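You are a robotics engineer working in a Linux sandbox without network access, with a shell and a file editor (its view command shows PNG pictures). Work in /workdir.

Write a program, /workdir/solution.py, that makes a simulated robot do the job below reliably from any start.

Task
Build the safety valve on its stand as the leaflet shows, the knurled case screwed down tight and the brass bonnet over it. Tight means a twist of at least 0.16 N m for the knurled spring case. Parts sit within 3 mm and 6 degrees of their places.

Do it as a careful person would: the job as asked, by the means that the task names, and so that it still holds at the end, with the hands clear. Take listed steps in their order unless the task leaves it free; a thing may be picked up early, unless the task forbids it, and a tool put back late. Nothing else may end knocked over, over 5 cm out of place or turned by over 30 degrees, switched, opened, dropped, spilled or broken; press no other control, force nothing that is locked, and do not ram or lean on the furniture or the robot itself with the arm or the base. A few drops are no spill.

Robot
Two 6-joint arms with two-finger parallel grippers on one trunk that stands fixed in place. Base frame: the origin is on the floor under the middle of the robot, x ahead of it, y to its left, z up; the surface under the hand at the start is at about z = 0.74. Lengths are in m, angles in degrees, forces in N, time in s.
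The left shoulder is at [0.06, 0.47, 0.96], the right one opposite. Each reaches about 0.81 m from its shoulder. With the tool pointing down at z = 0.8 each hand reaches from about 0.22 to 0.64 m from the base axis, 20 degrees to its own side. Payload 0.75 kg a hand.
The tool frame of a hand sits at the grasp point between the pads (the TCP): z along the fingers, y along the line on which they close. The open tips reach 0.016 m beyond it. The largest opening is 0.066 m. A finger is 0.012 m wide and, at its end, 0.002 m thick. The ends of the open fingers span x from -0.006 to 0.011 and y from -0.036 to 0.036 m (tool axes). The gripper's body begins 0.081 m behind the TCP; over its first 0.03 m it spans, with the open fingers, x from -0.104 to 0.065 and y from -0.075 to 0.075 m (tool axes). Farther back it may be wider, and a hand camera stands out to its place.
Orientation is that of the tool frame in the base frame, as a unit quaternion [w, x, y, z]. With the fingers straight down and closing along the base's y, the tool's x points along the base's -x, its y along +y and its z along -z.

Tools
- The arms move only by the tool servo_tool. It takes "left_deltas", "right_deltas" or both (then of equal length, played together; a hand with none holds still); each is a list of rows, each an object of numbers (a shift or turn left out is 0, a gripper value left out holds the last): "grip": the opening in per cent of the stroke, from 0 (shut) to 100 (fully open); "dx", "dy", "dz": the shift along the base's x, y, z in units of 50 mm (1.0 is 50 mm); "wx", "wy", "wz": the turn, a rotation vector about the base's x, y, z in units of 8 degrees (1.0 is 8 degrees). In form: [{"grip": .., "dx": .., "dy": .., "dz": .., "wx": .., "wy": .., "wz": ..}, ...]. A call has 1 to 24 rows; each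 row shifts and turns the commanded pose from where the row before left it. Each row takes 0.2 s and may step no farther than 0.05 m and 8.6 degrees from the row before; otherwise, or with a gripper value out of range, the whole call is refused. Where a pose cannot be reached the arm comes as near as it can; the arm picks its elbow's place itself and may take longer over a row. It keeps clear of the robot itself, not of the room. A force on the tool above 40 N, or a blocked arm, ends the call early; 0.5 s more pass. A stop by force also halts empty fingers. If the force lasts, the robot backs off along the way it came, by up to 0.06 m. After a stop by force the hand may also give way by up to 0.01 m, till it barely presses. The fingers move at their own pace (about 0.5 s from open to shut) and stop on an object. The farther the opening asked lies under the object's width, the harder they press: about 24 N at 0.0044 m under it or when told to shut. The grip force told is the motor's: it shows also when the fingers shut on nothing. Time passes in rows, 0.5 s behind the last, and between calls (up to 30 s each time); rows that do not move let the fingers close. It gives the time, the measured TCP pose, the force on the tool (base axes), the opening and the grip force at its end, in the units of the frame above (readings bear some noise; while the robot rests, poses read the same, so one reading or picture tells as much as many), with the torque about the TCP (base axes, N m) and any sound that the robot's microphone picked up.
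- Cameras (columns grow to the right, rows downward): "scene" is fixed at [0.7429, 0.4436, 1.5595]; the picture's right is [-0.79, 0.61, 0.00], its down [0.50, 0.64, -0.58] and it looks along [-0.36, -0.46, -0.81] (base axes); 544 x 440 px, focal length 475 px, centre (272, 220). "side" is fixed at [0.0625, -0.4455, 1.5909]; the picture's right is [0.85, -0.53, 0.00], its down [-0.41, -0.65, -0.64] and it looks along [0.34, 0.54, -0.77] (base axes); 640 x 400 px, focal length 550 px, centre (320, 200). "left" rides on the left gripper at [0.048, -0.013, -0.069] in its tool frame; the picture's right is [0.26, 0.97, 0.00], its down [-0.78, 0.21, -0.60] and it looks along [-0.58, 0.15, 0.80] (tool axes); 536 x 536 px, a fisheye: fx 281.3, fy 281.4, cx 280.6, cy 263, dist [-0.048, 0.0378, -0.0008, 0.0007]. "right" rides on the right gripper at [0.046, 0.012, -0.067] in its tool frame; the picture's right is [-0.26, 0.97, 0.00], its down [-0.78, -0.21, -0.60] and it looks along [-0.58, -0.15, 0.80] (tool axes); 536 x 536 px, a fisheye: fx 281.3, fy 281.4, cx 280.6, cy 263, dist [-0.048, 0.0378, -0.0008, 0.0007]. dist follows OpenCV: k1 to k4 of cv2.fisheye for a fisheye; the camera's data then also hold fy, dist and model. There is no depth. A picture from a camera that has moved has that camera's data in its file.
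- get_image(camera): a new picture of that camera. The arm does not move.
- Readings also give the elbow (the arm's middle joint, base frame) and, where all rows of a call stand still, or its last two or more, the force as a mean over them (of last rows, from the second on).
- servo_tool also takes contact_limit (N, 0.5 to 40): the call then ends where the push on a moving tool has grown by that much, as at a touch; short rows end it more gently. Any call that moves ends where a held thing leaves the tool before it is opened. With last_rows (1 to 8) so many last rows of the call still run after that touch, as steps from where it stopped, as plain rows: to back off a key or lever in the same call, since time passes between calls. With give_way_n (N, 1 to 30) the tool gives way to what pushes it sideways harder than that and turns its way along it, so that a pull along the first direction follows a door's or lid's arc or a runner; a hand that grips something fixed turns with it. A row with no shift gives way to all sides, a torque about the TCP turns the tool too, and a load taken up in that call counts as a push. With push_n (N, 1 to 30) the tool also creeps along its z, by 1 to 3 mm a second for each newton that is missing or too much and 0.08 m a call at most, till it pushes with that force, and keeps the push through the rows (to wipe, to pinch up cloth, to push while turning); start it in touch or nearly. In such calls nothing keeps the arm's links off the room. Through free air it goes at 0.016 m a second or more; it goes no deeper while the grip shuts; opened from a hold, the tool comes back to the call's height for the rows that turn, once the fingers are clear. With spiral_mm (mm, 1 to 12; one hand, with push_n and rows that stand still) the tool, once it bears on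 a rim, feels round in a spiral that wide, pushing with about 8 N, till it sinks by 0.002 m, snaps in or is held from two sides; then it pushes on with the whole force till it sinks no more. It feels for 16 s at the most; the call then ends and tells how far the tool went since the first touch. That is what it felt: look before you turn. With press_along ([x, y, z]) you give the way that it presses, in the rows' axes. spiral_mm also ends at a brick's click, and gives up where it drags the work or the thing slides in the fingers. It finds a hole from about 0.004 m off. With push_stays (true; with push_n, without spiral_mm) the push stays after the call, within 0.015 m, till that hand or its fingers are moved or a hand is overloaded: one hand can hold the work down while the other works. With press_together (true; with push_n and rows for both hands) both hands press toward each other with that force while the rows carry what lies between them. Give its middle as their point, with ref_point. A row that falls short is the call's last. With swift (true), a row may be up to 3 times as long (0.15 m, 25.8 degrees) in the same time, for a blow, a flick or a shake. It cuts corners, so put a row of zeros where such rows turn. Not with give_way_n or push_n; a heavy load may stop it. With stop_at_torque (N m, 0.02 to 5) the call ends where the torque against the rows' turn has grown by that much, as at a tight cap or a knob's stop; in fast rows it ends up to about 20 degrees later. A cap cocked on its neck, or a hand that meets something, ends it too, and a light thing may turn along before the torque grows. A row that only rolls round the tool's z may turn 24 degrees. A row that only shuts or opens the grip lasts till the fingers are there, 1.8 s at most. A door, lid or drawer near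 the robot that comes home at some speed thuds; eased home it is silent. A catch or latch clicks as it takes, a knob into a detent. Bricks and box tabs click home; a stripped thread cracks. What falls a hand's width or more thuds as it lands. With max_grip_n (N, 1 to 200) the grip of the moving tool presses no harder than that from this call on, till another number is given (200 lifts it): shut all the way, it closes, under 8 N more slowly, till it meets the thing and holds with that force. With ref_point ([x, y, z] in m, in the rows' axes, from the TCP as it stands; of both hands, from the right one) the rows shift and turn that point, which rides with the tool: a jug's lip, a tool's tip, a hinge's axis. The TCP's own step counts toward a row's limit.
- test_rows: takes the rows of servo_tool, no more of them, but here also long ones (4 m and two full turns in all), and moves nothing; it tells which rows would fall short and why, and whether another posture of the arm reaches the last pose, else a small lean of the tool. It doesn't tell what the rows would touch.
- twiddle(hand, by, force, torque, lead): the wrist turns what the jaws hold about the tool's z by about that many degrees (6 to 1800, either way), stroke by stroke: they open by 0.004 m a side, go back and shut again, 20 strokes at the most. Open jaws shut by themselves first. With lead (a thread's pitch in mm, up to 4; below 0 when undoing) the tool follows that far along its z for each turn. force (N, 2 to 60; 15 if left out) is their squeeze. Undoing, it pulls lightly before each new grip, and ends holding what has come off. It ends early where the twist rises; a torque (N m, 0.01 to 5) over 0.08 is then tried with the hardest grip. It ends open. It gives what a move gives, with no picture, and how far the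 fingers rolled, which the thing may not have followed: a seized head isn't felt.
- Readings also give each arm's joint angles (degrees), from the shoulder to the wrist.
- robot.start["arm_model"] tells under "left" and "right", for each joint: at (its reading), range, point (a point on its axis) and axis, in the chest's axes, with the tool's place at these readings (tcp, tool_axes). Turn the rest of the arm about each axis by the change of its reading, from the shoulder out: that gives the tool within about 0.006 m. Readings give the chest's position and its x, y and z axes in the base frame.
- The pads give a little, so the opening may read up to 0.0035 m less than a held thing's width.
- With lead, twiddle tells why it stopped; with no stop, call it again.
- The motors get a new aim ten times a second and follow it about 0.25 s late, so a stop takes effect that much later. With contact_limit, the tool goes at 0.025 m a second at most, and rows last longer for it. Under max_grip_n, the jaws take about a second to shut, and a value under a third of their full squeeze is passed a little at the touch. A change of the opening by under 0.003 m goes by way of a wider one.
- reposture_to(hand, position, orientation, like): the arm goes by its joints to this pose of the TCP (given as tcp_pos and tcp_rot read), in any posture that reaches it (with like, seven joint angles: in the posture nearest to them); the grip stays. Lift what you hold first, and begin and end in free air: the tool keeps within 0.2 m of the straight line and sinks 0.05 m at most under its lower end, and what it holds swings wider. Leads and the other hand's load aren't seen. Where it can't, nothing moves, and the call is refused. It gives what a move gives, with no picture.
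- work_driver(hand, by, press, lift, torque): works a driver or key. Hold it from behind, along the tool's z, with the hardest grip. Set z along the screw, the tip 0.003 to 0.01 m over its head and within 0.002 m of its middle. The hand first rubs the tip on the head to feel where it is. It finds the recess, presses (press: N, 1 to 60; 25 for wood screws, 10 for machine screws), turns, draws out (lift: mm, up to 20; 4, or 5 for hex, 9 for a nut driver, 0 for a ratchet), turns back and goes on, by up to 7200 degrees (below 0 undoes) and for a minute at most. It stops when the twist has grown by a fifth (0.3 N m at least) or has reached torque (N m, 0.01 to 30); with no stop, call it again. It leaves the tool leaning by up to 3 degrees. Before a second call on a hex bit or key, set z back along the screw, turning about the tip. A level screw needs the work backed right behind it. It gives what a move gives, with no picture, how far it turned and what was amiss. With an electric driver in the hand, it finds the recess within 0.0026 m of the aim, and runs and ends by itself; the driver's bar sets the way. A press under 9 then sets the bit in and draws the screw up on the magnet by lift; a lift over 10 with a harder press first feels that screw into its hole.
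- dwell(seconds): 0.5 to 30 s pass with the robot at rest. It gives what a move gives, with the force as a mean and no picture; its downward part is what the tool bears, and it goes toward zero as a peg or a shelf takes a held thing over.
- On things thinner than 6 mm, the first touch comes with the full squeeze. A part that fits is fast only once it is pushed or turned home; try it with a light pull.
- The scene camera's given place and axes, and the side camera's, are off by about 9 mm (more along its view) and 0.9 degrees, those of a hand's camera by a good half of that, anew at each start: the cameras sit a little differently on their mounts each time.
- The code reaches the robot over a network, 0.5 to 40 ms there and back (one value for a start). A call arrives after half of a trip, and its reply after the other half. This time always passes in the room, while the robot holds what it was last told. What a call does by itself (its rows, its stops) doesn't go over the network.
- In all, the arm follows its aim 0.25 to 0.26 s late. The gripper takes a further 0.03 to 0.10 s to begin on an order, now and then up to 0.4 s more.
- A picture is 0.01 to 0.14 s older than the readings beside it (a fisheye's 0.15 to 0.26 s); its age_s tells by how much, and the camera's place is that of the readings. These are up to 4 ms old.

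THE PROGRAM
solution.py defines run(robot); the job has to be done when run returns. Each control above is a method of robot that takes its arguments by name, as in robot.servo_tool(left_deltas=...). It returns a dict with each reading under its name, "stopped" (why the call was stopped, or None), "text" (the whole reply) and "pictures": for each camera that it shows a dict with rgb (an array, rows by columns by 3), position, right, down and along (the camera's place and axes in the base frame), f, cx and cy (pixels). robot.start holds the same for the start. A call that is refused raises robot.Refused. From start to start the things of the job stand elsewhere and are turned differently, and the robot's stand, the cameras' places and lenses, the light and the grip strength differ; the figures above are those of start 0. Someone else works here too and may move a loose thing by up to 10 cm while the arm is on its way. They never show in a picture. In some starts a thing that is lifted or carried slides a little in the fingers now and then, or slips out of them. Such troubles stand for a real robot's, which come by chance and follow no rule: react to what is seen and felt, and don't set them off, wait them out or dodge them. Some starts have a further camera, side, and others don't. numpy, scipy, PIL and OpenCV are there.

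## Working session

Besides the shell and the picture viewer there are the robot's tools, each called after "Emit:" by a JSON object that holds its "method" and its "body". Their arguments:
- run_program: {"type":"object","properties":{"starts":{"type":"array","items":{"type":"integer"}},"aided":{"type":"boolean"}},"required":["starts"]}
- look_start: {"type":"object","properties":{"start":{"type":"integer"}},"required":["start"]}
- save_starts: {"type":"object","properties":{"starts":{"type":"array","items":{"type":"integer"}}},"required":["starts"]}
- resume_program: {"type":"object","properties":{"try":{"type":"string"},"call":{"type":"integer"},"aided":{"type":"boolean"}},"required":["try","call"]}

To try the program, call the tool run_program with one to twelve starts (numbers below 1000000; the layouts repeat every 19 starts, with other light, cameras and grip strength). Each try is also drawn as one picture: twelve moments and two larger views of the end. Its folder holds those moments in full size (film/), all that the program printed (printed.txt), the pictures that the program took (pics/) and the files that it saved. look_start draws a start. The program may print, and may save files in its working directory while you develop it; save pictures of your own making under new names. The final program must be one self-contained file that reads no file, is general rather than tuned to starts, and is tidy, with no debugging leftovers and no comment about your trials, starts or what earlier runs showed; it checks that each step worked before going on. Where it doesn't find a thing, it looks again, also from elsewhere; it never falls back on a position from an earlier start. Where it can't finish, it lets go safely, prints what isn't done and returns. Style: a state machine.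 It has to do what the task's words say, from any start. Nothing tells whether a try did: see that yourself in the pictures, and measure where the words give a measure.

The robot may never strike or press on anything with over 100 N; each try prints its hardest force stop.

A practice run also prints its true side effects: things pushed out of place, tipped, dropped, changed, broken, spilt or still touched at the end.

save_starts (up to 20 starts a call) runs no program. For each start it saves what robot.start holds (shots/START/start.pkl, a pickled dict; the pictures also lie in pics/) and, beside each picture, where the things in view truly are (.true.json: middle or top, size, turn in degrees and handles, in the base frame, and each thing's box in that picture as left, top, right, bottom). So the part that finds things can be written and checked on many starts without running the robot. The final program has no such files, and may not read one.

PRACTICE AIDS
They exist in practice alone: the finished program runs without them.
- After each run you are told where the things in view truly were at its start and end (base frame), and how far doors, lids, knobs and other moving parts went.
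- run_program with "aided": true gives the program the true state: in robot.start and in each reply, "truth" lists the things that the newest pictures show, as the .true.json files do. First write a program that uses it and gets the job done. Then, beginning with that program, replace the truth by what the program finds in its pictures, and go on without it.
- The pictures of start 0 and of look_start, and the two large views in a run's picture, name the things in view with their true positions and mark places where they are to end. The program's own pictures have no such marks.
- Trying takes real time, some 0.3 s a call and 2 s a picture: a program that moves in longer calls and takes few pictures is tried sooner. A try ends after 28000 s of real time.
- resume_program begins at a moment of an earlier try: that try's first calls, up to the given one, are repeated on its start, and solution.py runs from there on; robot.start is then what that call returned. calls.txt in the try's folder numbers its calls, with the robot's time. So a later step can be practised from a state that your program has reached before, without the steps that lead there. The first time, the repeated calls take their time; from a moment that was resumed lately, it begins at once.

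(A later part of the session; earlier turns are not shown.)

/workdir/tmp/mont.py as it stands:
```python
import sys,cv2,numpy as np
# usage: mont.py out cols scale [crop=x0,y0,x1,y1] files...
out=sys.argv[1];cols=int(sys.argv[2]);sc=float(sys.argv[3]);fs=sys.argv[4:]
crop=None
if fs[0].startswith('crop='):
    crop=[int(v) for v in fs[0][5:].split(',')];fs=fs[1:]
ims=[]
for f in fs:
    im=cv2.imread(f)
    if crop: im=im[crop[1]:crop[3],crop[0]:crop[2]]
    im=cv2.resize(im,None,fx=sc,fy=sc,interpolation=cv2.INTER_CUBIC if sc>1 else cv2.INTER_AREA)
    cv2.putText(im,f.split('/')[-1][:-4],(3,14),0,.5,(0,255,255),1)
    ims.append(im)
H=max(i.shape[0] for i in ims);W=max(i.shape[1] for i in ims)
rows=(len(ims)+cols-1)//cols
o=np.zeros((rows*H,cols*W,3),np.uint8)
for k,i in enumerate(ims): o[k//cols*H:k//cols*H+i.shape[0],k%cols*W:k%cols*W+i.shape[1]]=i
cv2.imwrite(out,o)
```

```bash
cd /workdir; cat dev/p3_view.py dev/p4_kin.py
```

```text
# ---------------------------------------------------------------- pictures

TABLE_COLOUR = np.array([0.33, 0.46, 0.37], np.float32)
GREEN, SLATE, WOOD = (-0.31, -0.2, 0.055, 0.05), (-0.03, -0.03, 0.055, 0.05), (0.11, -0.33, 0.045, 0.08)
GREY, BRONZE = (-0.03, -0.04, 0.09, 0.09), (0.12, -0.36, 0.12, 0.14)


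class View:
    """A hand camera's picture, white-balanced on the table, and where it was taken from."""

    def __init__(self, picture, opening):
        image = picture['rgb'].astype(np.float32) / 255
        coarse = cv2.blur(image, (5, 5))[::4, ::4].reshape(-1, 3)
        green = (coarse[:, 1] > 1.12 * coarse[:, 0]) & (coarse[:, 1] > 1.03 * coarse[:, 2]) & (coarse[:, 1] > 0.15)
        self.image = image * (TABLE_COLOUR / np.median(coarse[green], 0) if green.sum() > 200 else 1)
        self.focal = np.array([picture['f'], picture['fy']])
        self.centre = np.array([picture['cx'], picture['cy']])
        self.lens = np.r_[1, picture['dist']][::-1]
        axes = np.array([picture['right'], picture['down'], picture['along']]).T
        self.camera = Pose(picture['position'], Rotation.from_matrix(axes).as_matrix())
        self.fingers = Fingers(opening)

    @cached_property
    def logs(self):
        return np.log(cv2.GaussianBlur(self.image, (0, 0), 0.8) + 0.03)

    def likeness(self, colour):
        """How like a colour each pixel is, rather than like a background that differs from it, from 0 to 1.

        A colour is given by the logarithms of red and of blue over green, and their spreads.
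        """
        def nearness(c):
            return np.exp(-((red - c[0]) / c[2]) ** 2 / 2 - ((blue - c[1]) / c[3]) ** 2 / 2)

        red, blue = self.logs[..., 0] - self.logs[..., 1], self.logs[..., 2] - self.logs[..., 1]
        rivals = sum(2 * nearness(c) for c in (GREEN, SLATE, WOOD) if np.hypot(c[0] - colour[0], c[1] - colour[1]) > 0.15)
        glare = 0.6 * self.whiteness() if colour[0] > -0.2 else 0
        return np.maximum(nearness(colour) / (nearness(colour) + rivals + 0.1), glare)

    def whiteness(self):
        return np.clip((self.image.mean(-1) - 0.62) / 0.15, 0, 1)

    def pixels(self, points):
        """Where points given in the camera's frame fall in the picture."""
        off_axis = np.maximum(np.hypot(points[..., 0], points[..., 1]), 1e-9)
        angle = np.arctan2(off_axis, points[..., 2])
        return points[..., :2] * (angle * np.polyval(self.lens, angle ** 2) / off_axis)[..., None] * self.focal + self.centre

    def rays(self, pixels):
        flat = (pixels - self.centre) / self.focal
        angle = bent = np.maximum(np.linalg.norm(flat, axis=-1), 1e-9)
        for _ in range(6):
            angle = bent / np.polyval(self.lens, angle ** 2)
        return np.concatenate([flat * (np.sin(angle) / bent)[..., None], np.cos(angle)[..., None]], -1)

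    def shows(self, pixels, margin=6):
        size = np.array(self.image.shape[1::-1])
        return ((pixels > margin) & (pixels < size - 1 - margin)).all(-1) \
            & (np.linalg.norm(pixels - self.centre, axis=-1) < 1.07 * self.focal[0] - margin)

    def sample(self, pixels, image=None):
        pixels = pixels.astype(np.float32)
        return cv2.remap(self.image if image is None else image, pixels[..., 0], pixels[..., 1], cv2.INTER_LINEAR)

    def project(self, rows, place):
        """Pixels and right-hand normals of edge samples of a body placed in the camera's frame."""
        pixels = self.pixels(place(rows[:, :3]))
        along = unit(self.pixels(place(rows[:, :3] + 1e-4 * rows[:, 3:6])) - pixels)
        return pixels, np.c_[-along[:, 1], along[:, 0]]

    def edges(self, pixels, normals, cues, reach):
        """The offset along each normal to the likeliest edge within reach, and its contrast."""
        steps = np.arange(-reach - 1.5, reach + 1.6, 0.5)
        spots = pixels[:, None] + steps[:, None] * normals[:, None]
        beside = normals[:, None, ::-1] * [1, -1]
        profile = sum(self.sample(spots + k * beside) for k in (-1, 0, 1)) / 3
        slope = (profile[:, 4:] + profile[:, 3:-1] - profile[:, 1:-3] - profile[:, :-4]) / 2
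        light = profile[:, 3:-3].mean(-1) + 0.1
        signed = np.maximum(np.einsum('nsc,nc->ns', slope, cues), 0)
        size = np.where(cues.any(1)[:, None], signed, np.linalg.norm(slope, axis=-1))
        before, here, after = size[:, :-2], size[:, 1:-1], size[:, 2:]
        peak = (here >= before) & (here > after)
        offset = steps[3:-3] + peak * 0.25 * (before - after) / np.minimum(before - 2 * here + after, -1e-9)
        contrast = peak * here / light
        best = np.argmax(np.sqrt(contrast) * np.exp(-(offset / reach) ** 2), 1)
        return offset[np.arange(len(best)), best], contrast[np.arange(len(best)), best]


class Sight:
    """A view with its camera's pose in some frame, and the solids (each with its pose there) that may be in the way."""

    def __init__(self, view, camera, blockers=()):
        self.view, self.camera, self.to_camera = view, camera, camera.inv
        self.blockers = [(solid, place.inv @ camera) for solid, place in blockers]

    def sees(self, points):
        """Which points, given in the camera's frame, are in the picture and not hidden."""
        seen = self.view.shows(self.view.pixels(points))
        for solid, camera in self.blockers:
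            if seen.any():
                seen[seen] = ~solid.hides(camera(points[seen]), camera.p, solid.FRINGE)
        return seen

    def repainted(self, shade):
        """The same sight, with a map over the picture in place of the picture."""
        sight = copy(self)
        sight.view = copy(self.view)
        sight.view.image = np.dstack([shade] * 3).astype(np.float32)
        return sight

    def canvas(self, shade):
        """A map over the picture, made ready for probe: further layers tell where the sight is clear, and the light."""
        return np.dstack([shade * self.clear, self.clear, self.view.logs.mean(-1)]).astype(np.float32)

    @cached_property
    def clear(self):
        """Where the sight is clear down to just above the plate and the rack."""
        height, width = self.view.image.shape[:2]
        pixels = np.stack(np.meshgrid(np.arange(1.5, width, 4), np.arange(1.5, height, 4)), -1)
        rays = self.view.rays(pixels.reshape(-1, 2))
        depth = max(self.camera.p[2] - TABLE_Z - 0.016, 0.05) / np.maximum(-rays @ self.camera.R[2], 0.05)
        clear = self.sees(rays * np.maximum(depth, 0.11)[:, None]).reshape(pixels.shape[:2])
        return cv2.resize(clear.astype(np.float32), (width, height))

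    def probe(self, canvas, points):
        """The layers' values at rows of points in the sight's frame."""
        pixels = self.view.pixels(self.to_camera(points))
        values = np.concatenate([self.view.sample(pixels[i:i + 30000], canvas) for i in range(0, len(pixels), 30000)])
        return np.moveaxis(values, -1, 0)

    def measure(self, body, place, reach):
        """Rows of: the distance to the edge found (pixels), its trust, and the outline's slopes by the body's pose."""
        place = self.to_camera @ place
        rows = body.outline(place.inv.p)
        rows = rows[self.sees(place(rows[:, :3]))]
        if not len(rows):
            return np.zeros((0, 8))
        pixels, normals = self.view.project(rows, place)
        offset, contrast = self.view.edges(pixels, normals, rows[:, 6:], reach)
        moved = [self.view.pixels(place(rows[:, :3] + 1e-5 * e)) - pixels for e in np.eye(3)]
        by_shift = np.einsum('knd,nd->nk', np.array(moved), normals) / 1e-5
        return np.c_[offset, np.clip((contrast - 0.02) / 0.06, 0, 1), by_shift, np.cross(rows[:, :3], by_shift)]


class Fit:
    """A body's outline aligned with the edges in one or more sights.

    place is the body's pose in the sights' frame, info what the pictures tell about it, count the
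    number of edge samples in sight and support the share of them that lie on an edge.
    """
    EDGE_NOISE = 0.8

    def __init__(self, body, sights, expected, prior, reaches=(8, 6, 4, 3, 2, 2), start=None):
        self.place, self.info, self.count, self.support = start or expected, np.zeros((6, 6)), 0, 0.0
        for reach in reaches:
            rows = np.vstack([sight.measure(body, self.place, reach) for sight in sights])
            offset, trust, slopes = rows[:, 0], rows[:, 1], rows[:, 2:]
            self.count = len(rows)
            if self.count < 12:
                self.support = 0.0
                return
            pull, change = expected.change_to(self.place), np.zeros(6)
            for scale in np.geomspace(reach, max(0.6, reach / 4), 4):
                weight = trust / (1 + ((offset - slopes @ change) / scale) ** 2) ** 2 / self.EDGE_NOISE ** 2
                self.info = slopes.T * weight @ slopes
                change = np.linalg.solve(self.info + prior, slopes.T @ (weight * offset) - prior @ pull)
            self.place = self.place.changed(change)
            self.support = float(np.mean(trust * np.exp(-(offset - slopes @ change) ** 2 / 2)))


def find_mount(views, nominal):
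    """The camera's true pose in the tool frame, from where the fingers stand in its pictures."""
    shifts = grid(*[np.arange(-12, 12.1, 1.5)] * 2, np.arange(-30, 31, 2.5)) * MM
    score = 0
    for view in views:
        rows = view.fingers.outline(None)[::2]
        normals = view.project(rows, nominal.inv)[1]
        pixels = view.pixels(nominal.inv(rows[:, :3]) - shifts[:, None])
        light = np.clip((view.image[..., 1] - 0.12) / 0.15, 0, 1)
        score = score + (view.sample(pixels + 4 * normals, light) - view.sample(pixels - 4 * normals, light)).mean(1)
    place = nominal.changed(np.r_[shifts[score.argmax()], 0, 0, 0]).inv
    to_camera = place.adjoint()
    prior = to_camera.T @ stiffness(0.01, 0.15 * DEG) @ to_camera
    fits = [Fit(view.fingers, [Sight(view, Pose())], place, prior) for view in views]
    fits = [fit for fit in fits if fit.support > 0.5]
    if not fits:
        return None
    pull = sum((fit.info + prior) @ place.change_to(fit.place) for fit in fits)
    return place.changed(np.linalg.solve(sum(fit.info for fit in fits) + prior, pull)).inv



# ---------------------------------------------------------------- kinematics and calibration

class Linkage:
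    """An arm's six moving joints: base turn, shoulder, elbow, forearm roll, wrist pitch, wrist roll."""
    UPPER, FOREARM, HAND = np.array([0.05955, 0, 0.3]), 0.3, 0.1997
    LOW = np.array([-170, -100, 30, -160, 14, -168]) * DEG
    HIGH = np.array([170, 67, 165, 160, 120, 168]) * DEG

    def __init__(self, side):
        self.side = side
        self.shoulder = np.array([0.06, 0.47 if side == 'left' else -0.47, 0.96])
        self.signs = np.array([-1, 1, 1, -1, 1, -1]) if side == 'left' else np.ones(6)

    def forward(self, q):
        upper = rot_z(q[0]) @ rot_y(q[1])
        fore = upper @ rot_y(q[2])
        R = fore @ rot_z(q[3]) @ rot_y(q[4]) @ rot_z(q[5])
        return Pose(self.shoulder + upper @ self.UPPER + fore[:, 2] * self.FOREARM + R[:, 2] * self.HAND, R)

    def slopes(self, q):
        tool = self.forward(q)
        return np.array([tool.change_to(self.forward(q + 1e-5 * e)) for e in np.eye(6)]).T / 1e-5

    def inverse(self, tool):
        wrist = tool.p - tool.axis * self.HAND - self.shoulder
        upper, crook = np.linalg.norm(self.UPPER), np.arctan2(self.UPPER[0], self.UPPER[2])
        bend = np.arccos(np.clip((wrist @ wrist - upper ** 2 - self.FOREARM ** 2) / (2 * upper * self.FOREARM), -1, 1))
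        turn = np.arctan2(wrist[1], wrist[0])
        lift = angle_between(wrist, UP) - np.arctan2(self.FOREARM * np.sin(bend), upper + self.FOREARM * np.cos(bend))
        M = (rot_z(turn) @ rot_y(lift + bend)).T @ tool.R
        return np.array([turn, lift - crook, bend + crook, np.arctan2(M[1, 2], M[0, 2]),
                         np.arccos(np.clip(M[2, 2], -1, 1)), np.arctan2(M[2, 1], -M[2, 0])])

    def margin(self, q):
        return min((q - self.LOW).min(), (self.HIGH - q).min())

    def joints(self, reply):
        """The joint readings, sharpened with the finer reading of the tool's pose."""
        q = np.array(reply[self.side + '_joint angles'])[[0, 1, 3, 4, 5, 6]] * DEG * self.signs
        tool = Pose(reply[self.side + '_tcp_pos'], Rotation.from_quat(np.roll(reply[self.side + '_tcp_rot'], -1)).as_matrix())
        J, weight = self.slopes(q), stiffness(0.1 * MM, 1e-3)
        return q + np.linalg.solve(J.T @ weight @ J + np.eye(6) / 6e-4 ** 2, J.T @ weight @ self.forward(q).change_to(tool))


class Calibration:
    """The stand's place and the arms' errors, fitted to all the sightings of the stand.

    The unknowns are the stand's x, y and turn, and for each arm six joint offsets and a small
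    change of the tool frame.
    """
    SPREAD = np.r_[1, 1, 1, np.tile(np.r_[np.array([1, 0.6, 0.8, 1.5, 1.5, 1.8]) * DEG, [0.7 * MM] * 3, [0.2 * DEG] * 3], 2)]
    VIEW_NOISE = np.linalg.inv(stiffness(0.35 * MM, 0.1 * DEG))

    def __init__(self):
        self.forget()

    def forget(self):
        self.values, self.sightings, self.covariance = np.zeros(27), [], np.diag(self.SPREAD ** 2)

    @property
    def stand(self):
        return Pose([*self.values[:2], TABLE_Z], rot_z(self.values[2]))

    @staticmethod
    def columns(linkage):
        return slice(3, 15) if linkage.side == 'left' else slice(15, 27)

    def knows(self, linkage):
        return any(sighting[0] is linkage for sighting in self.sightings)

    def tool(self, linkage, q):
        errors = self.values[self.columns(linkage)]
        return linkage.forward(q + errors[:6]).changed(errors[6:])

    def joints(self, linkage, tool):
        errors = self.values[self.columns(linkage)]
        return linkage.inverse(tool @ Pose().changed(errors[6:]).inv) - errors[:6]

    def expectation(self, linkage, q, mount):
        """The stand's pose in the camera's frame, its slopes by the unknowns, and the noise of one view."""
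        seen = self.tool(linkage, q).inv @ self.stand
        back = seen.inv.adjoint()
        slopes = np.zeros((6, 27))
        slopes[:3, :2], slopes[5, 2] = self.stand.R[:2].T, 1
        slopes[:, self.columns(linkage)] = -back @ np.hstack([linkage.slopes(q), np.eye(6)])
        return mount.inv @ seen, slopes, back @ self.VIEW_NOISE @ back.T

    def add(self, linkage, q, mount, fit):
        self.sightings.append((linkage, q, mount, fit.place, np.linalg.inv(fit.info + stiffness(0.1, 1.0))))
        for _ in range(3):
            info, pull = np.diag(1 / self.SPREAD ** 2), -self.values / self.SPREAD ** 2
            for linkage, q, mount, place, blur in self.sightings:
                expected, slopes, noise = self.expectation(linkage, q, mount)
                miss, weight = expected.change_to(place), np.linalg.inv(noise + blur)
                if len(self.sightings) > 4:
                    weight /= 1 + miss @ weight @ miss / 30
                info, pull = info + slopes.T @ weight @ slopes, pull + slopes.T @ weight @ miss
            self.covariance = np.linalg.inv(info)
            self.values = self.values + self.covariance @ pull
```

Emit:
{"method": "run_program", "body": {"starts": [50,51,52,53,54,55,56,57,58,59,60,61]}}

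```text
start 50: the program ran to its end; ended at 695 s after 430 calls; force stops 0; side effects: none; picture: runs/028_start50/film.png
truly, at the start (base frame, m): valve spindle middle [0.256, 0.106, 0.749], turned -42.0 degrees; valve spring middle [0.337, -0.027, 0.748], turned 91.0 degrees; spring collar middle [0.484, 0.18, 0.751], turned -5.0 degrees; brass bonnet middle [0.537, -0.17, 0.778], turned -56.0 degrees; knurled spring case middle [0.441, -0.114, 0.77], turned 44.0 degrees
truly, at the end (base frame, m): valve spindle middle [0.405, 0.025, 0.8], turned 134.0 degrees; valve spring middle [0.405, 0.025, 0.796], turned -27.0 degrees; spring collar middle [0.405, 0.025, 0.816], turned -37.0 degrees; brass bonnet middle [0.405, 0.025, 0.802], turned -47.0 degrees; knurled spring case middle [0.405, 0.025, 0.795], turned 68.0 degrees; steam whistle middle [0.575, -0.615, 0.754], turned -82.0 degrees
truly, parts that move: card box left front ear turns from 90 (shut) to 0 (open) degrees: 0 at the start, 0 to 0 on the way, 0 at the end
approach: the spindle is not where it was
take: the left arm was stopped: stopped in row 10 (left hand): the held thing left the tool; the commanded pose is now the measured one
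The valve is built; the case holds 0.23 N m.

start 51: the program ran to its end; ended at 983 s after 694 calls; force stops 0; side effects: none; picture: runs/028_start51/film.png
truly, at the start (base frame, m): valve spindle middle [0.327, -0.207, 0.776], turned 105.0 degrees; valve spring middle [0.49, 0.07, 0.748], turned -75.0 degrees; spring collar middle [0.292, -0.111, 0.744], turned -115.0 degrees; brass bonnet middle [0.539, -0.237, 0.778], turned 125.0 degrees; knurled spring case middle [0.404, -0.241, 0.77], turned 138.0 degrees
truly, at the end (base frame, m): valve spindle middle [0.405, -0.125, 0.8], turned 106.0 degrees; valve spring middle [0.405, -0.126, 0.796], turned 35.0 degrees; spring collar middle [0.292, -0.111, 0.744], turned -115.0 degrees; brass bonnet middle [0.539, -0.237, 0.778], turned 125.0 degrees; knurled spring case middle [0.404, -0.241, 0.77], turned 138.0 degrees
approach: the collar is not where it was
approach: the collar is not where it was
approach: the collar is not where it was
approach: the collar is not where it was
approach: the collar is not where it was
approach: the collar is not where it was
approach: the collar is not where it was
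approach: the collar is not where it was
approach: the collar is not where it was
approach: the collar is not where it was
approach: the collar is not where it was
approach: the collar is not where it was
approach: the collar is not where it was
approach: the collar is not where it was
approach: the collar is not where it was
approach: the collar is not where it was
approach: the collar is not where it was
approach: the collar is not where it was
approach: the collar is not where it was
approach: the collar is not where it was
approach: the collar is not where it was
approach: the collar is not where it was
approach: the collar is not where it was
approach: the collar is not where it was
approach: the collar is not where it was
approach: the collar is not where it was
Not done: the collar is not fitted; the spring case is not fitted; the bonnet is not fitted; the spring case is not tight

start 52: the program ran to its end; ended at 507 s after 297 calls; force stops 0; side effects: none; picture: runs/028_start52/film.png
truly, at the start (base frame, m): valve spindle middle [0.407, -0.126, 0.776], turned -24.0 degrees; valve spring middle [0.252, 0.211, 0.755], turned 97.0 degrees; spring collar middle [0.476, 0.057, 0.744], turned 120.0 degrees; brass bonnet middle [0.487, -0.047, 0.778], turned -93.0 degrees; knurled spring case middle [0.344, -0.154, 0.77], turned -123.0 degrees
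truly, at the end (base frame, m): valve spindle middle [0.355, -0.025, 0.8], turned -27.0 degrees; valve spring middle [0.354, -0.025, 0.796], turned 177.0 degrees; spring collar middle [0.355, -0.026, 0.816], turned 103.0 degrees; brass bonnet middle [0.356, -0.025, 0.802], turned -84.0 degrees; knurled spring case middle [0.355, -0.025, 0.795], turned -98.0 degrees; steam whistle middle [0.525, -0.665, 0.754], turned -82.0 degrees
The valve is built; the case holds 0.29 N m.

start 53: the program ran to its end; ended at 512 s after 303 calls; force stops 0; side effects: none; picture: runs/028_start53/film.png
truly, at the start (base frame, m): valve spindle middle [0.227, 0.011, 0.776], turned -6.0 degrees; valve spring middle [0.397, 0.279, 0.755], turned 33.0 degrees; spring collar middle [0.42, -0.03, 0.754], turned -113.0 degrees; brass bonnet middle [0.484, -0.096, 0.778], turned -77.0 degrees; knurled spring case middle [0.274, -0.104, 0.77], turned -107.0 degrees
truly, at the end (base frame, m): valve spindle middle [0.405, 0.025, 0.8], turned 110.0 degrees; valve spring middle [0.406, 0.024, 0.796], turned 17.0 degrees; spring collar middle [0.405, 0.025, 0.816], turned -113.0 degrees; brass bonnet middle [0.405, 0.026, 0.802], turned -69.0 degrees; knurled spring case middle [0.405, 0.025, 0.795], turned -90.0 degrees; steam whistle middle [0.575, -0.615, 0.754], turned -82.0 degrees
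truly, parts that move: card box left front ear turns from 90 (shut) to 0 (open) degrees: 0 at the start, 0 to 0 on the way, 0 at the end
The valve is built; the case holds 0.23 N m.

start 54: the program ran to its end; ended at 503 s after 298 calls; force stops 0; side effects: none; picture: runs/028_start54/film.png
truly, at the start (base frame, m): valve spindle middle [0.489, 0.173, 0.776], turned -135.0 degrees; valve spring middle [0.489, -0.057, 0.755], turned 37.0 degrees; spring collar middle [0.358, -0.097, 0.744], turned 90.0 degrees; brass bonnet middle [0.516, -0.251, 0.778], turned 36.0 degrees; knurled spring case middle [0.309, 0.101, 0.77], turned 96.0 degrees
truly, at the end (base frame, m): valve spindle middle [0.405, 0.025, 0.8], turned -142.0 degrees; valve spring middle [0.405, 0.025, 0.796], turned 59.0 degrees; spring collar middle [0.406, 0.025, 0.816], turned 94.0 degrees; brass bonnet middle [0.406, 0.025, 0.802], turned 67.0 degrees; knurled spring case middle [0.405, 0.025, 0.795], turned 118.0 degrees; steam whistle middle [0.575, -0.615, 0.754], turned -82.0 degrees
The valve is built; the case holds 0.26 N m.

start 55: the program ran to its end; ended at 472 s after 296 calls; force stops 0; side effects: none; picture: runs/028_start55/film.png
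truly, at the start (base frame, m): valve spindle middle [0.487, -0.311, 0.776], turned -130.0 degrees; valve spring middle [0.429, 0.111, 0.755], turned 92.0 degrees; spring collar middle [0.519, -0.134, 0.744], turned -43.0 degrees; brass bonnet middle [0.391, -0.379, 0.778], turned 155.0 degrees; knurled spring case middle [0.326, -0.247, 0.77], turned 62.0 degrees; safety valve leaflet middle [0.715, -0.077, 0.873], turned -78.0 degrees
truly, at the end (base frame, m): valve spindle middle [0.405, -0.125, 0.8], turned -108.0 degrees; valve spring middle [0.406, -0.125, 0.796], turned 34.0 degrees; spring collar middle [0.406, -0.124, 0.816], turned -31.0 degrees; brass bonnet middle [0.406, -0.125, 0.802], turned -163.0 degrees; knurled spring case middle [0.405, -0.125, 0.795], turned 67.0 degrees
The valve is built; the case holds 0.24 N m.

start 56: the program ran to its end; ended at 560 s after 340 calls; force stops 0; side effects: none; picture: runs/028_start56/film.png
truly, at the start (base frame, m): valve spindle middle [0.31, 0.101, 0.776], turned 98.0 degrees; valve spring middle [0.491, 0.047, 0.755], turned 120.0 degrees; spring collar middle [0.464, 0.106, 0.744], turned 32.0 degrees; brass bonnet middle [0.53, -0.045, 0.778], turned -79.0 degrees; knurled spring case middle [0.293, 0.029, 0.77], turned -6.0 degrees; safety valve leaflet middle [0.742, -0.093, 0.873], turned -105.0 degrees
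truly, at the end (base frame, m): valve spindle middle [0.405, 0.025, 0.8], turned 110.0 degrees; valve spring middle [0.406, 0.025, 0.796], turned -163.0 degrees; spring collar middle [0.405, 0.025, 0.816], turned 76.0 degrees; brass bonnet middle [0.404, 0.026, 0.802], turned -57.0 degrees; knurled spring case middle [0.405, 0.025, 0.795], turned 12.0 degrees; steam whistle middle [0.575, -0.615, 0.754], turned -82.0 degrees
approach: the collar is not where it was
approach: the spring is not where it was
The valve is built; the case holds 0.24 N m.

start 57: the program ran to its end; ended at 479 s after 296 calls; force stops 0; side effects: none; picture: runs/028_start57/film.png
truly, at the start (base frame, m): valve spindle middle [0.304, 0.101, 0.776], turned 124.0 degrees; valve spring middle [0.43, -0.001, 0.755], turned 18.0 degrees; spring collar middle [0.372, -0.002, 0.744], turned -132.0 degrees; brass bonnet middle [0.536, -0.124, 0.778], turned -58.0 degrees; knurled spring case middle [0.316, -0.146, 0.77], turned 35.0 degrees
truly, at the end (base frame, m): valve spindle middle [0.455, 0.075, 0.8], turned 124.0 degrees; valve spring middle [0.455, 0.074, 0.796], turned 52.0 degrees; spring collar middle [0.455, 0.075, 0.816], turned -114.0 degrees; brass bonnet middle [0.455, 0.075, 0.802], turned -5.0 degrees; knurled spring case middle [0.455, 0.075, 0.795], turned 35.0 degrees; steam whistle middle [0.625, -0.565, 0.754], turned -82.0 degrees
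truly, parts that move: card box left front ear turns from 90 (shut) to 0 (open) degrees: 0 at the start, 0 to 0 on the way, 0 at the end
The valve is built; the case holds 0.23 N m.

start 58: the program ran to its end; ended at 539 s after 328 calls; force stops 0; side effects: none; picture: runs/028_start58/film.png
truly, at the start (base frame, m): valve spindle middle [0.285, 0.102, 0.776], turned 5.0 degrees; valve spring middle [0.508, 0.036, 0.755], turned 53.0 degrees; spring collar middle [0.485, 0.221, 0.744], turned 4.0 degrees; brass bonnet middle [0.292, -0.021, 0.778], turned -102.0 degrees; knurled spring case middle [0.475, -0.08, 0.77], turned -65.0 degrees; safety valve leaflet middle [0.648, 0.166, 0.873], turned -95.0 degrees
truly, at the end (base frame, m): valve spindle middle [0.405, 0.125, 0.8], turned 23.0 degrees; valve spring middle [0.405, 0.125, 0.796], turned 34.0 degrees; spring collar middle [0.405, 0.125, 0.816], turned -12.0 degrees; brass bonnet middle [0.404, 0.126, 0.802], turned -75.0 degrees; knurled spring case middle [0.405, 0.125, 0.795], turned -37.0 degrees; steam whistle middle [0.575, -0.515, 0.754], turned -82.0 degrees; card box left front ear middle [0.491, -0.663, 0.741], turned to 0.0 degrees (shut 90.0, open 0.0); card box left inner wall middle [0.575, -0.608, 0.741], turned to 0.0 degrees (shut 90.0, open 0.0); card box left wall top middle [0.575, -0.635, 0.741], turned to 0.0 degrees (shut 90.0, open 0.0); card box left outer wall middle [0.575, -0.662, 0.741], turned to 0.0 degrees (shut 90.0, open 0.0)
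truly, parts that move: card box left front ear turns from 90 (shut) to 0 (open) degrees: 0 at the start, 0 to 0 on the way, 0 at the end; card box left inner wall turns from 90 (shut) to 0 (open) degrees: 0 at the start, 0 to 0 on the way, 0 at the end; card box left outer wall turns from 90 (shut) to 0 (open) degrees: 0 at the start, 0 to 0 on the way, 0 at the end; card box left wall top turns from 90 (shut) to 0 (open) degrees: 0 at the start, 0 to 0 on the way, 0 at the end
survey: the right camera does not see the stand where it was found
approach: the spring case is not where it was
The valve is built; the case holds 0.24 N m.

start 59: the program ran to its end; ended at 499 s after 300 calls; force stops 0; side effects: none; picture: runs/028_start59/film.png
truly, at the start (base frame, m): valve spindle middle [0.356, -0.128, 0.776], turned -156.0 degrees; valve spring middle [0.491, -0.042, 0.755], turned -53.0 degrees; spring collar middle [0.485, 0.242, 0.744], turned 150.0 degrees; brass bonnet middle [0.48, -0.132, 0.778], turned -129.0 degrees; knurled spring case middle [0.502, 0.011, 0.77], turned 95.0 degrees; safety valve leaflet middle [0.71, 0.056, 0.873], turned -97.0 degrees
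truly, at the end (base frame, m): valve spindle middle [0.355, 0.025, 0.8], turned -151.0 degrees; valve spring middle [0.356, 0.024, 0.796], turned -46.0 degrees; spring collar middle [0.356, 0.025, 0.816], turned 124.0 degrees; brass bonnet middle [0.354, 0.024, 0.802], turned -105.0 degrees; knurled spring case middle [0.355, 0.025, 0.795], turned 92.0 degrees; steam whistle middle [0.525, -0.615, 0.754], turned -82.0 degrees; card box left inner wall middle [0.525, -0.708, 0.741], turned to 0.0 degrees (shut 90.0, open 0.0); card box left front ear middle [0.441, -0.763, 0.741], turned to 0.0 degrees (shut 90.0, open 0.0)
truly, parts that move: card box left inner wall turns from 90 (shut) to 0 (open) degrees: 0 at the start, 0 to 0 on the way, 0 at the end; card box left front ear turns from 90 (shut) to 0 (open) degrees: 0 at the start, 0 to 0 on the way, 0 at the end; card box left wall top turns from 90 (shut) to 0 (open) degrees: 0 at the start, 0 to 0 on the way, 0 at the end
The valve is built; the case holds 0.25 N m.

start 60: the program ran to its end; ended at 533 s after 330 calls; force stops 0; side effects: none; picture: runs/028_start60/film.png
truly, at the start (base frame, m): valve spindle middle [0.501, 0.002, 0.776], turned -112.0 degrees; valve spring middle [0.365, 0.185, 0.755], turned -62.0 degrees; spring collar middle [0.553, 0.153, 0.744], turned -95.0 degrees; brass bonnet middle [0.34, 0.069, 0.778], turned -140.0 degrees; knurled spring case middle [0.294, -0.125, 0.77], turned 47.0 degrees; safety valve leaflet middle [0.755, 0.0, 0.873], turned -105.0 degrees
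truly, at the end (base frame, m): valve spindle middle [0.455, 0.075, 0.8], turned -104.0 degrees; valve spring middle [0.455, 0.074, 0.796], turned -35.0 degrees; spring collar middle [0.455, 0.074, 0.816], turned -103.0 degrees; brass bonnet middle [0.456, 0.074, 0.802], turned -132.0 degrees; knurled spring case middle [0.455, 0.075, 0.795], turned -66.0 degrees; steam whistle middle [0.625, -0.565, 0.754], turned -82.0 degrees
truly, parts that move: card box left front ear turns from 90 (shut) to 0 (open) degrees: 0 at the start, 0 to 0 on the way, 0 at the end
approach: the spring case is not where it was
insert: the spring case did not go home
insert: the spring case did not go home
The valve is built; the case holds 0.27 N m.

start 61: the program ran to its end; ended at 492 s after 291 calls; force stops 0; side effects: none; picture: runs/028_start61/film.png
truly, at the start (base frame, m): valve spindle middle [0.457, -0.135, 0.776], turned -100.0 degrees; valve spring middle [0.38, -0.066, 0.748], turned -179.0 degrees; spring collar middle [0.479, 0.264, 0.744], turned -70.0 degrees; brass bonnet middle [0.285, -0.029, 0.778], turned 83.0 degrees; knurled spring case middle [0.499, -0.017, 0.77], turned -62.0 degrees
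truly, at the end (base frame, m): valve spindle middle [0.405, 0.025, 0.8], turned -85.0 degrees; valve spring middle [0.406, 0.024, 0.796], turned -41.0 degrees; spring collar middle [0.405, 0.024, 0.816], turned -89.0 degrees; brass bonnet middle [0.405, 0.024, 0.802], turned 96.0 degrees; knurled spring case middle [0.405, 0.025, 0.795], turned -41.0 degrees; steam whistle middle [0.575, -0.615, 0.754], turned -82.0 degrees
The valve is built; the case holds 0.26 N m.
```

```bash
cd /workdir; ls runs/028_start51/pics | head -30; ls runs/028_start51/pics | wc -l; cat tmp/off.py; cat dev/lib.py; sed -n 170,260p runs/028_start51/calls.txt | cut -c1-160
```

```text
000_left.json
000_left.png
000_right.json
000_right.png
000_scene.json
000_scene.png
000_side.json
000_side.png
007_right.json
007_right.png
010_right.json
010_right.png
014_right.json
014_right.png
018_right.json
018_right.png
022_right.json
022_right.png
025_right.json
025_right.png
030_left.json
030_left.png
033_left.json
033_left.png
037_left.json
037_left.png
041_left.json
041_left.png
045_left.json
045_left.png
406
exec(open('/workdir/dev/lib.py').read())
from PIL import Image
def offview(run,name,opening=0.066):
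    d=json.load(open(f'/workdir/runs/{run}/pics/{name}.json'));d['rgb']=np.array(Image.open(f'/workdir/runs/{run}/pics/{name}.png').convert('RGB'))
    return View(d,opening)
def nominal(side):
    p,r,dn=([.048,-.013,-.069],[.26,.97,0],[-.78,.21,-.6]) if side=='left' else ([.046,.012,-.067],[-.26,.97,0],[-.78,-.21,-.6])
    return Pose(p,Rotation.from_matrix(np.array([r,dn,np.cross(r,dn)]).T).as_matrix())
def offsight(run,name,opening=.066,stand=None,parts=()):
    v=offview(run,name,opening);side=name.split('_')[1];nom=nominal(side)
    mount=find_mount([v],nom) or nom; tool=v.camera@nom.inv;cam=tool@mount
    s=Sight(v,cam,[(v.fingers,tool)])
    rough=search_stand(s); best=None
    for st in (rough,rough@Pose(R=rot_z(np.pi))):
        f=Fit(BENCH,[Sight(v,cam,[(v.fingers,tool)]+[(p,st@pl) for p,pl in parts])],st,stiffness(.01,3*DEG),(12,12,10,10,8,6,4,3,2,2))
        if best is None or f.support>best.support: best=f
    stand=stand or Pose([*rough.p[:2],TABLE_Z],rot_z(rot_vector(best.place.R)[2]))
    T=stand@best.place.inv
    return Sight(v,T@cam,[(v.fingers,T@tool),(BENCH,stand)]),stand,best.support
import glob,pickle,sys,time,json
def trace(*a): print(*(f'{x:.2f}' if isinstance(x,float) else x for x in a))
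for _f in sorted(glob.glob('/workdir/dev/p[0-9]*.py')): exec(compile(open(_f).read(),_f,'exec'))
np.set_printoptions(precision=2,suppress=True,linewidth=170)
def load(s): return pickle.load(open(f'/workdir/runs/007_start{s}/log.pkl','rb'))
def read_pose(r,h):
    q=r[h+'_tcp_rot'];return Pose(r[h+'_tcp_pos'],Rotation.from_quat(list(q[1:])+[q[0]]).as_matrix())
def overlay(sight,items,sc=1.5,crop=None):
    v=sight.view
    im=cv2.resize(np.clip(v.image[...,::-1]*255,0,255).astype('u1'),None,fx=sc,fy=sc,interpolation=cv2.INTER_CUBIC)
    for body,place in items:
        place=sight.to_camera@place;P=place(body.outline(place.inv.p)[:,:3]);P=P[sight.sees(P)]
        for u in v.pixels(P): cv2.circle(im,tuple((((u+.5)*sc-.5)*16).astype(int)),10,(255,0,255),-1,cv2.LINE_AA,4)
    if crop is not None:
        c,r=crop;c=(np.array(c)*sc).astype(int)+r;im=cv2.copyMakeBorder(im,r,r,r,r,0)[max(0,c[1]-r):c[1]+r,max(0,c[0]-r):c[0]+r]
    return im
def tile(ims,cols,out='/workdir/tmp/a.png'):
    H=max(i.shape[0] for i in ims);W=max(i.shape[1] for i in ims);o=np.zeros(((len(ims)+cols-1)//cols*H,cols*W,3),'u1')
    for k,i in enumerate(ims): o[k//cols*H:k//cols*H+i.shape[0],k%cols*W:k%cols*W+i.shape[1]]=i
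    cv2.imwrite(out,o)
import io
def states(run,n=200):
    S=pickle.load(open(sorted(glob.glob(f'/workdir/runs/{run}*/states.pkl'),key=len)[0],'rb'))
    class U(pickle.Unpickler):
        def persistent_load(s,k): return None if k in('robot','big','reply') else globals()[k]
    return [(n,name,U(io.BytesIO(d)).load()) for n,name,d in S[:n]]
170 271.4 s servo_tool
171 272.4 s dwell
172 272.4 s get_image
173 274.8 s servo_tool
174 275.8 s dwell
175 275.8 s get_image
176 280.8 s servo_tool
177 281.8 s dwell
178 281.8 s get_image
179 284.5 s servo_tool
180 285.5 s dwell
181 285.5 s get_image
182 288.1 s servo_tool
183 289.1 s dwell
184 289.1 s get_image
185 292.7 s servo_tool
186 293.7 s dwell
187 293.7 s get_image
188 294.6 s servo_tool
189 295.4 s servo_tool
190 297.5 s servo_tool
191 298.5 s dwell
192 298.5 s get_image
193 301.2 s servo_tool
194 302.2 s dwell
195 302.2 s get_image
196 304.9 s servo_tool
197 305.9 s dwell
198 305.9 s get_image
199 311.0 s servo_tool
200 312.0 s dwell
201 312.0 s get_image
202 314.6 s servo_tool
203 315.6 s dwell
204 315.7 s get_image
205 318.3 s servo_tool
206 319.3 s dwell
207 319.3 s get_image
208 322.6 s servo_tool
209 323.6 s dwell
210 323.6 s get_image
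211 324.5 s servo_tool
212 325.2 s servo_tool
213 327.5 s servo_tool
214 328.5 s dwell
215 328.5 s get_image
216 331.6 s servo_tool
217 332.6 s dwell
218 332.6 s get_image
219 335.1 s servo_tool
220 336.1 s dwell
221 336.1 s get_image
222 341.2 s servo_tool
223 342.2 s dwell
224 342.2 s get_image
225 344.9 s servo_tool
226 345.9 s dwell
227 345.9 s get_image
228 348.6 s servo_tool
229 349.6 s dwell
230 349.6 s get_image
231 352.9 s servo_tool
232 353.9 s dwell
233 353.9 s get_image
234 354.9 s servo_tool
235 355.6 s servo_tool
236 357.9 s servo_tool
237 358.9 s dwell
238 358.9 s get_image
239 361.8 s servo_tool
240 362.8 s dwell
241 362.8 s get_image
242 365.4 s servo_tool
243 366.4 s dwell
244 366.4 s get_image
245 371.4 s servo_tool
246 372.4 s dwell
247 372.4 s get_image
248 375.1 s servo_tool
249 376.1 s dwell
250 376.1 s get_image
251 378.9 s servo_tool
252 379.9 s dwell
253 379.9 s get_image
254 383.6 s servo_tool
255 384.6 s dwell
256 384.6 s get_image
257 385.5 s servo_tool
258 386.2 s servo_tool
259 388.4 s servo_tool
260 389.4 s dwell
```

View /workdir/runs/028_start51/film.png

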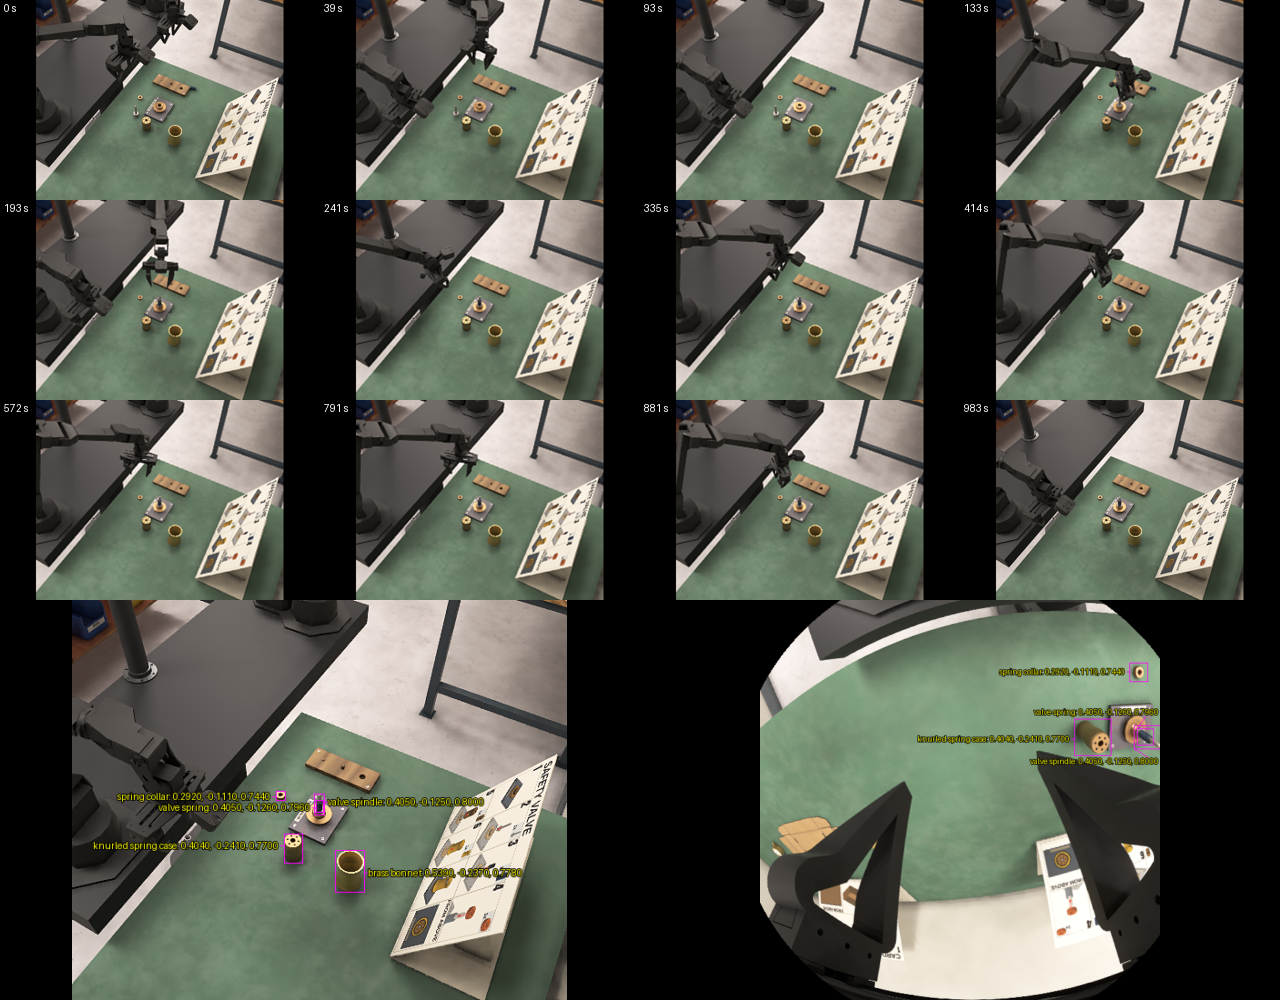

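```bash
cd /workdir; cd runs/028_start51/pics; ls | grep png | tr '\n' ' ' | cut -c1-1500; cd /workdir; python3 tmp/mont.py tmp/a.png 4 0.75 $(for k in 172 175 178 181 184 187 192 195; do ls runs/028_start51/pics/${k}_*.png; done)
```

```text
000_left.png 000_right.png 000_scene.png 000_side.png 007_right.png 010_right.png 014_right.png 018_right.png 022_right.png 025_right.png 030_left.png 033_left.png 037_left.png 041_left.png 045_left.png 048_left.png 053_right.png 058_right.png 074_right.png 078_right.png 085_right.png 096_right.png 101_left.png 107_left.png 115_left.png 120_left.png 135_left.png 140_right.png 146_right.png 149_right.png 153_right.png 156_right.png 159_right.png 163_right.png 166_right.png 171_right.png 175_right.png 178_right.png 181_right.png 185_right.png 188_right.png 191_right.png 197_right.png 200_right.png 203_right.png 206_right.png 210_right.png 213_right.png 216_right.png 221_right.png 225_right.png 228_right.png 231_right.png 234_right.png 238_right.png 241_right.png 246_right.png 249_right.png 253_right.png 256_right.png 259_right.png 262_right.png 266_right.png 271_right.png 274_right.png 277_right.png 281_right.png 284_right.png 287_right.png 290_right.png 295_right.png 299_right.png 302_right.png 305_right.png 308_right.png 311_right.png 315_right.png 320_right.png 323_right.png 326_right.png 329_right.png 333_right.png 336_right.png 339_right.png 344_right.png 347_right.png 350_right.png 354_right.png 357_right.png 360_right.png 363_right.png 368_right.png 371_right.png 375_right.png 378_right.png 381_right.png 384_right.png 387_right.png 392_right.png 396_right.png 399_right.png 402_right.png 405_right.png 408_right.png 411_right.png 417_right.png 420_right.png 423_right.png 4ls: cannot access 'runs/028_start51/pics/172_*.png': No such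 file or directory
ls: cannot access 'runs/028_start51/pics/184_*.png': No such file or directory
ls: cannot access 'runs/028_start51/pics/187_*.png': No such file or directory
ls: cannot access 'runs/028_start51/pics/192_*.png': No such file or directory
ls: cannot access 'runs/028_start51/pics/195_*.png': No such file or directory
```

View /workdir/tmp/a.png

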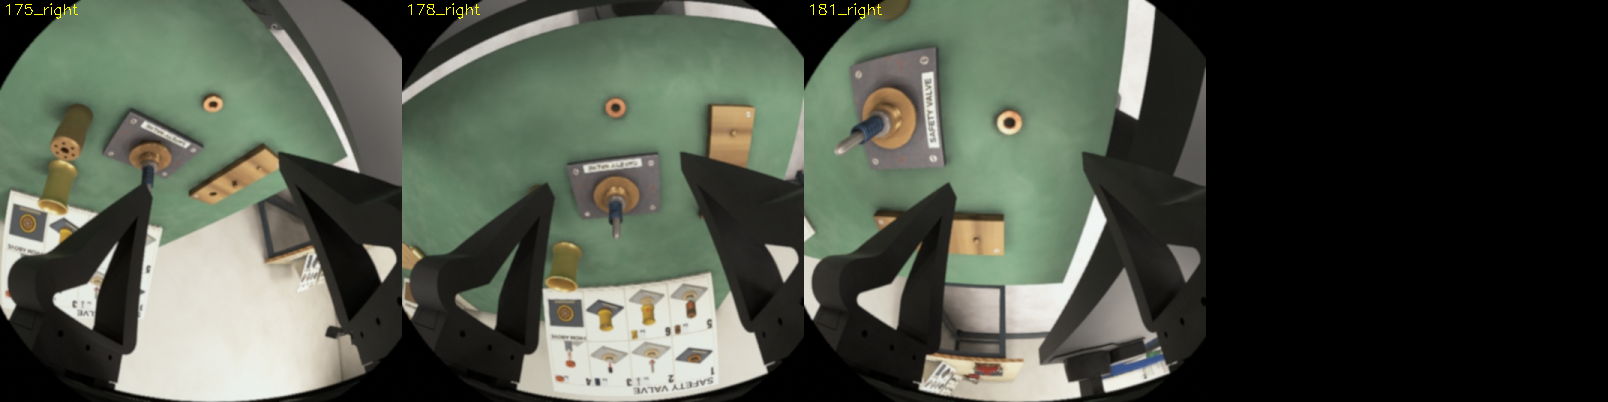

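```bash
cd /workdir; python3 tmp/mont.py tmp/a.png 4 0.9 $(for k in 185 188 191 197 200 203 206 210; do ls runs/028_start51/pics/${k}_*.png; done); cat dev/dbg.py; cat dev/resume.py
```

```text
import pickle as _pk, time as _tm, io as _io, base64 as _b64, builtins as _bi
np.set_printoptions(precision=2, suppress=True, linewidth=200)
_run, _trace, _states = run, [], []
def trace(*a):
    _trace.append(' '.join(f'{x:.2f}' if isinstance(x, (float, np.floating)) else str(x) for x in a))
def print(*a):
    trace('PRINT', *a); _bi.print(*a)
class _Cap(BaseException): pass
class _Rec:
    def __init__(s, robot):
        s._r, s.start, s.Refused, s.log, s.base, s.drop = robot, robot.start, robot.Refused, [], 0, None
    def __getattr__(s, name):
        f = getattr(s._r, name)
        def call(**kw):
            side = next((k for k in kw if k.endswith('_deltas')), None)
            if s.drop is not None and side and len(kw[side]) >= 3:
                rows = [dict(w) for w in kw[side]]; i = min(int(s.drop[0] * len(rows)), len(rows) - 1)
                rows[i]['grip'] = s.drop[1]; kw = {**kw, side: rows}; s.drop = None; trace('INJECTED drop')
                f(**kw); r = f(**{side: [{'grip': 0}]}); s.log.append((name, kw, r)); s.log.append((name, {side: [{'grip': 0}]}, r)); return r
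            r = f(**kw); s.log.append((name, kw, r))
            if r.get('t', 0) > s.start['t'] + CAP: raise _Cap()
            if r.get('stopped'): trace('   [stopped', s.base + len(s.log), r['stopped'][:110], ']')
            if name == 'get_image': trace('   [pic', sum(n == 'get_image' for n, _, _ in s.log), 'call', s.base + len(s.log), ']')
            return r
        return call
def _names():
    return {k: v for k, v in globals().items() if not k.startswith('_') and (isinstance(v, type) or type(v).__name__ in ('Lathe', 'Bench', 'Leaflet'))}
def _dump(job):
    ids = {id(v): k for k, v in _names().items()}; ids[id(job.robot)] = 'robot'
    class P(_pk.Pickler):
        def persistent_id(s, o):
            if isinstance(o, np.ndarray) and o.size > 50000: return 'big'
            if isinstance(o, dict) and 'text' in o: return 'reply'
            return ids.get(id(o))
    f = _io.BytesIO(); P(f).dump(job.__dict__); return f.getvalue()
def _load(data, robot):
    class U(_pk.Unpickler):
        def persistent_load(s, k): return robot if k == 'robot' else None if k == 'big' else robot.start if k == 'reply' else globals()[k]
    return U(_io.BytesIO(data)).load()
_STATES = 'begin find_stand survey choose locate plan move_neighbour shove approach take carry insert put_aside set_down inspect tighten recover withdraw'.split()
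def _wrap(name):
    f = getattr(Job, name)
    def state(self):
        n = self.robot.base + len(self.robot.log)
        if name not in ('choose', 'take', 'approach'): trace(f'== {name} call {n}', self.part.name if self.part else '', f't={([0] + [r["t"] for _, _, r in self.robot.log[-3:] if "t" in r])[-1]:.0f} cpu={_tm.process_time() - _T0:.0f}')
        _states.append((n, name, _dump(self)))
        todo = INJECT.get(self.part.name) if self.part else None
        if todo and name == todo[0][0]: self.robot.drop = (todo.pop(0)[1], min(100, (Grasp.width(self.part) + 0.014) / 0.066 * 100))
        return f(self)
    state.__name__ = name
    setattr(Job, name, state)
for _n in _STATES:
    if hasattr(Job, _n): _wrap(_n)
RESUME, CAP, INJECT = None, 1100, {}
def run(robot):
    global _T0
    rec = _Rec(robot); _T0 = _tm.process_time()
    try:
        if RESUME:
            rec.base = RESUME[0]
            job = Job(rec); job.__dict__.update(_load(_b64.b64decode(RESUME[2]), rec))
            if 'experiment' in globals(): experiment(job)
            else:
                job.begin = getattr(job, RESUME[1]); job.run()
        elif 'experiment' in globals(): experiment(Job(rec))
        else: _run(rec)
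    except _Cap: print('TIME CAP')
    finally:
        _bi.print('cpu', round(_tm.process_time() - _T0))
        open('trace.txt', 'w').write('\n'.join(_trace) + '\n')
        _pk.dump((dict(robot.start), rec.log), open('log.pkl', 'wb')); _pk.dump(_states, open('states.pkl', 'wb'))
import sys,pickle,glob,base64
run,call=sys.argv[1],int(sys.argv[2]);name=sys.argv[3] if len(sys.argv)>3 else None
S=[s for s in pickle.load(open(glob.glob(f'/workdir/runs/{run}*/states.pkl')[0],'rb')) if s[0]==call and name in(None,s[1])]
n,name,data=S[0]
open('/workdir/dev/res_state.py','w').write(f'\nRESUME = ({n}, {name!r}, {base64.b64encode(data)!r})\n');print(n,name,len(data))
```

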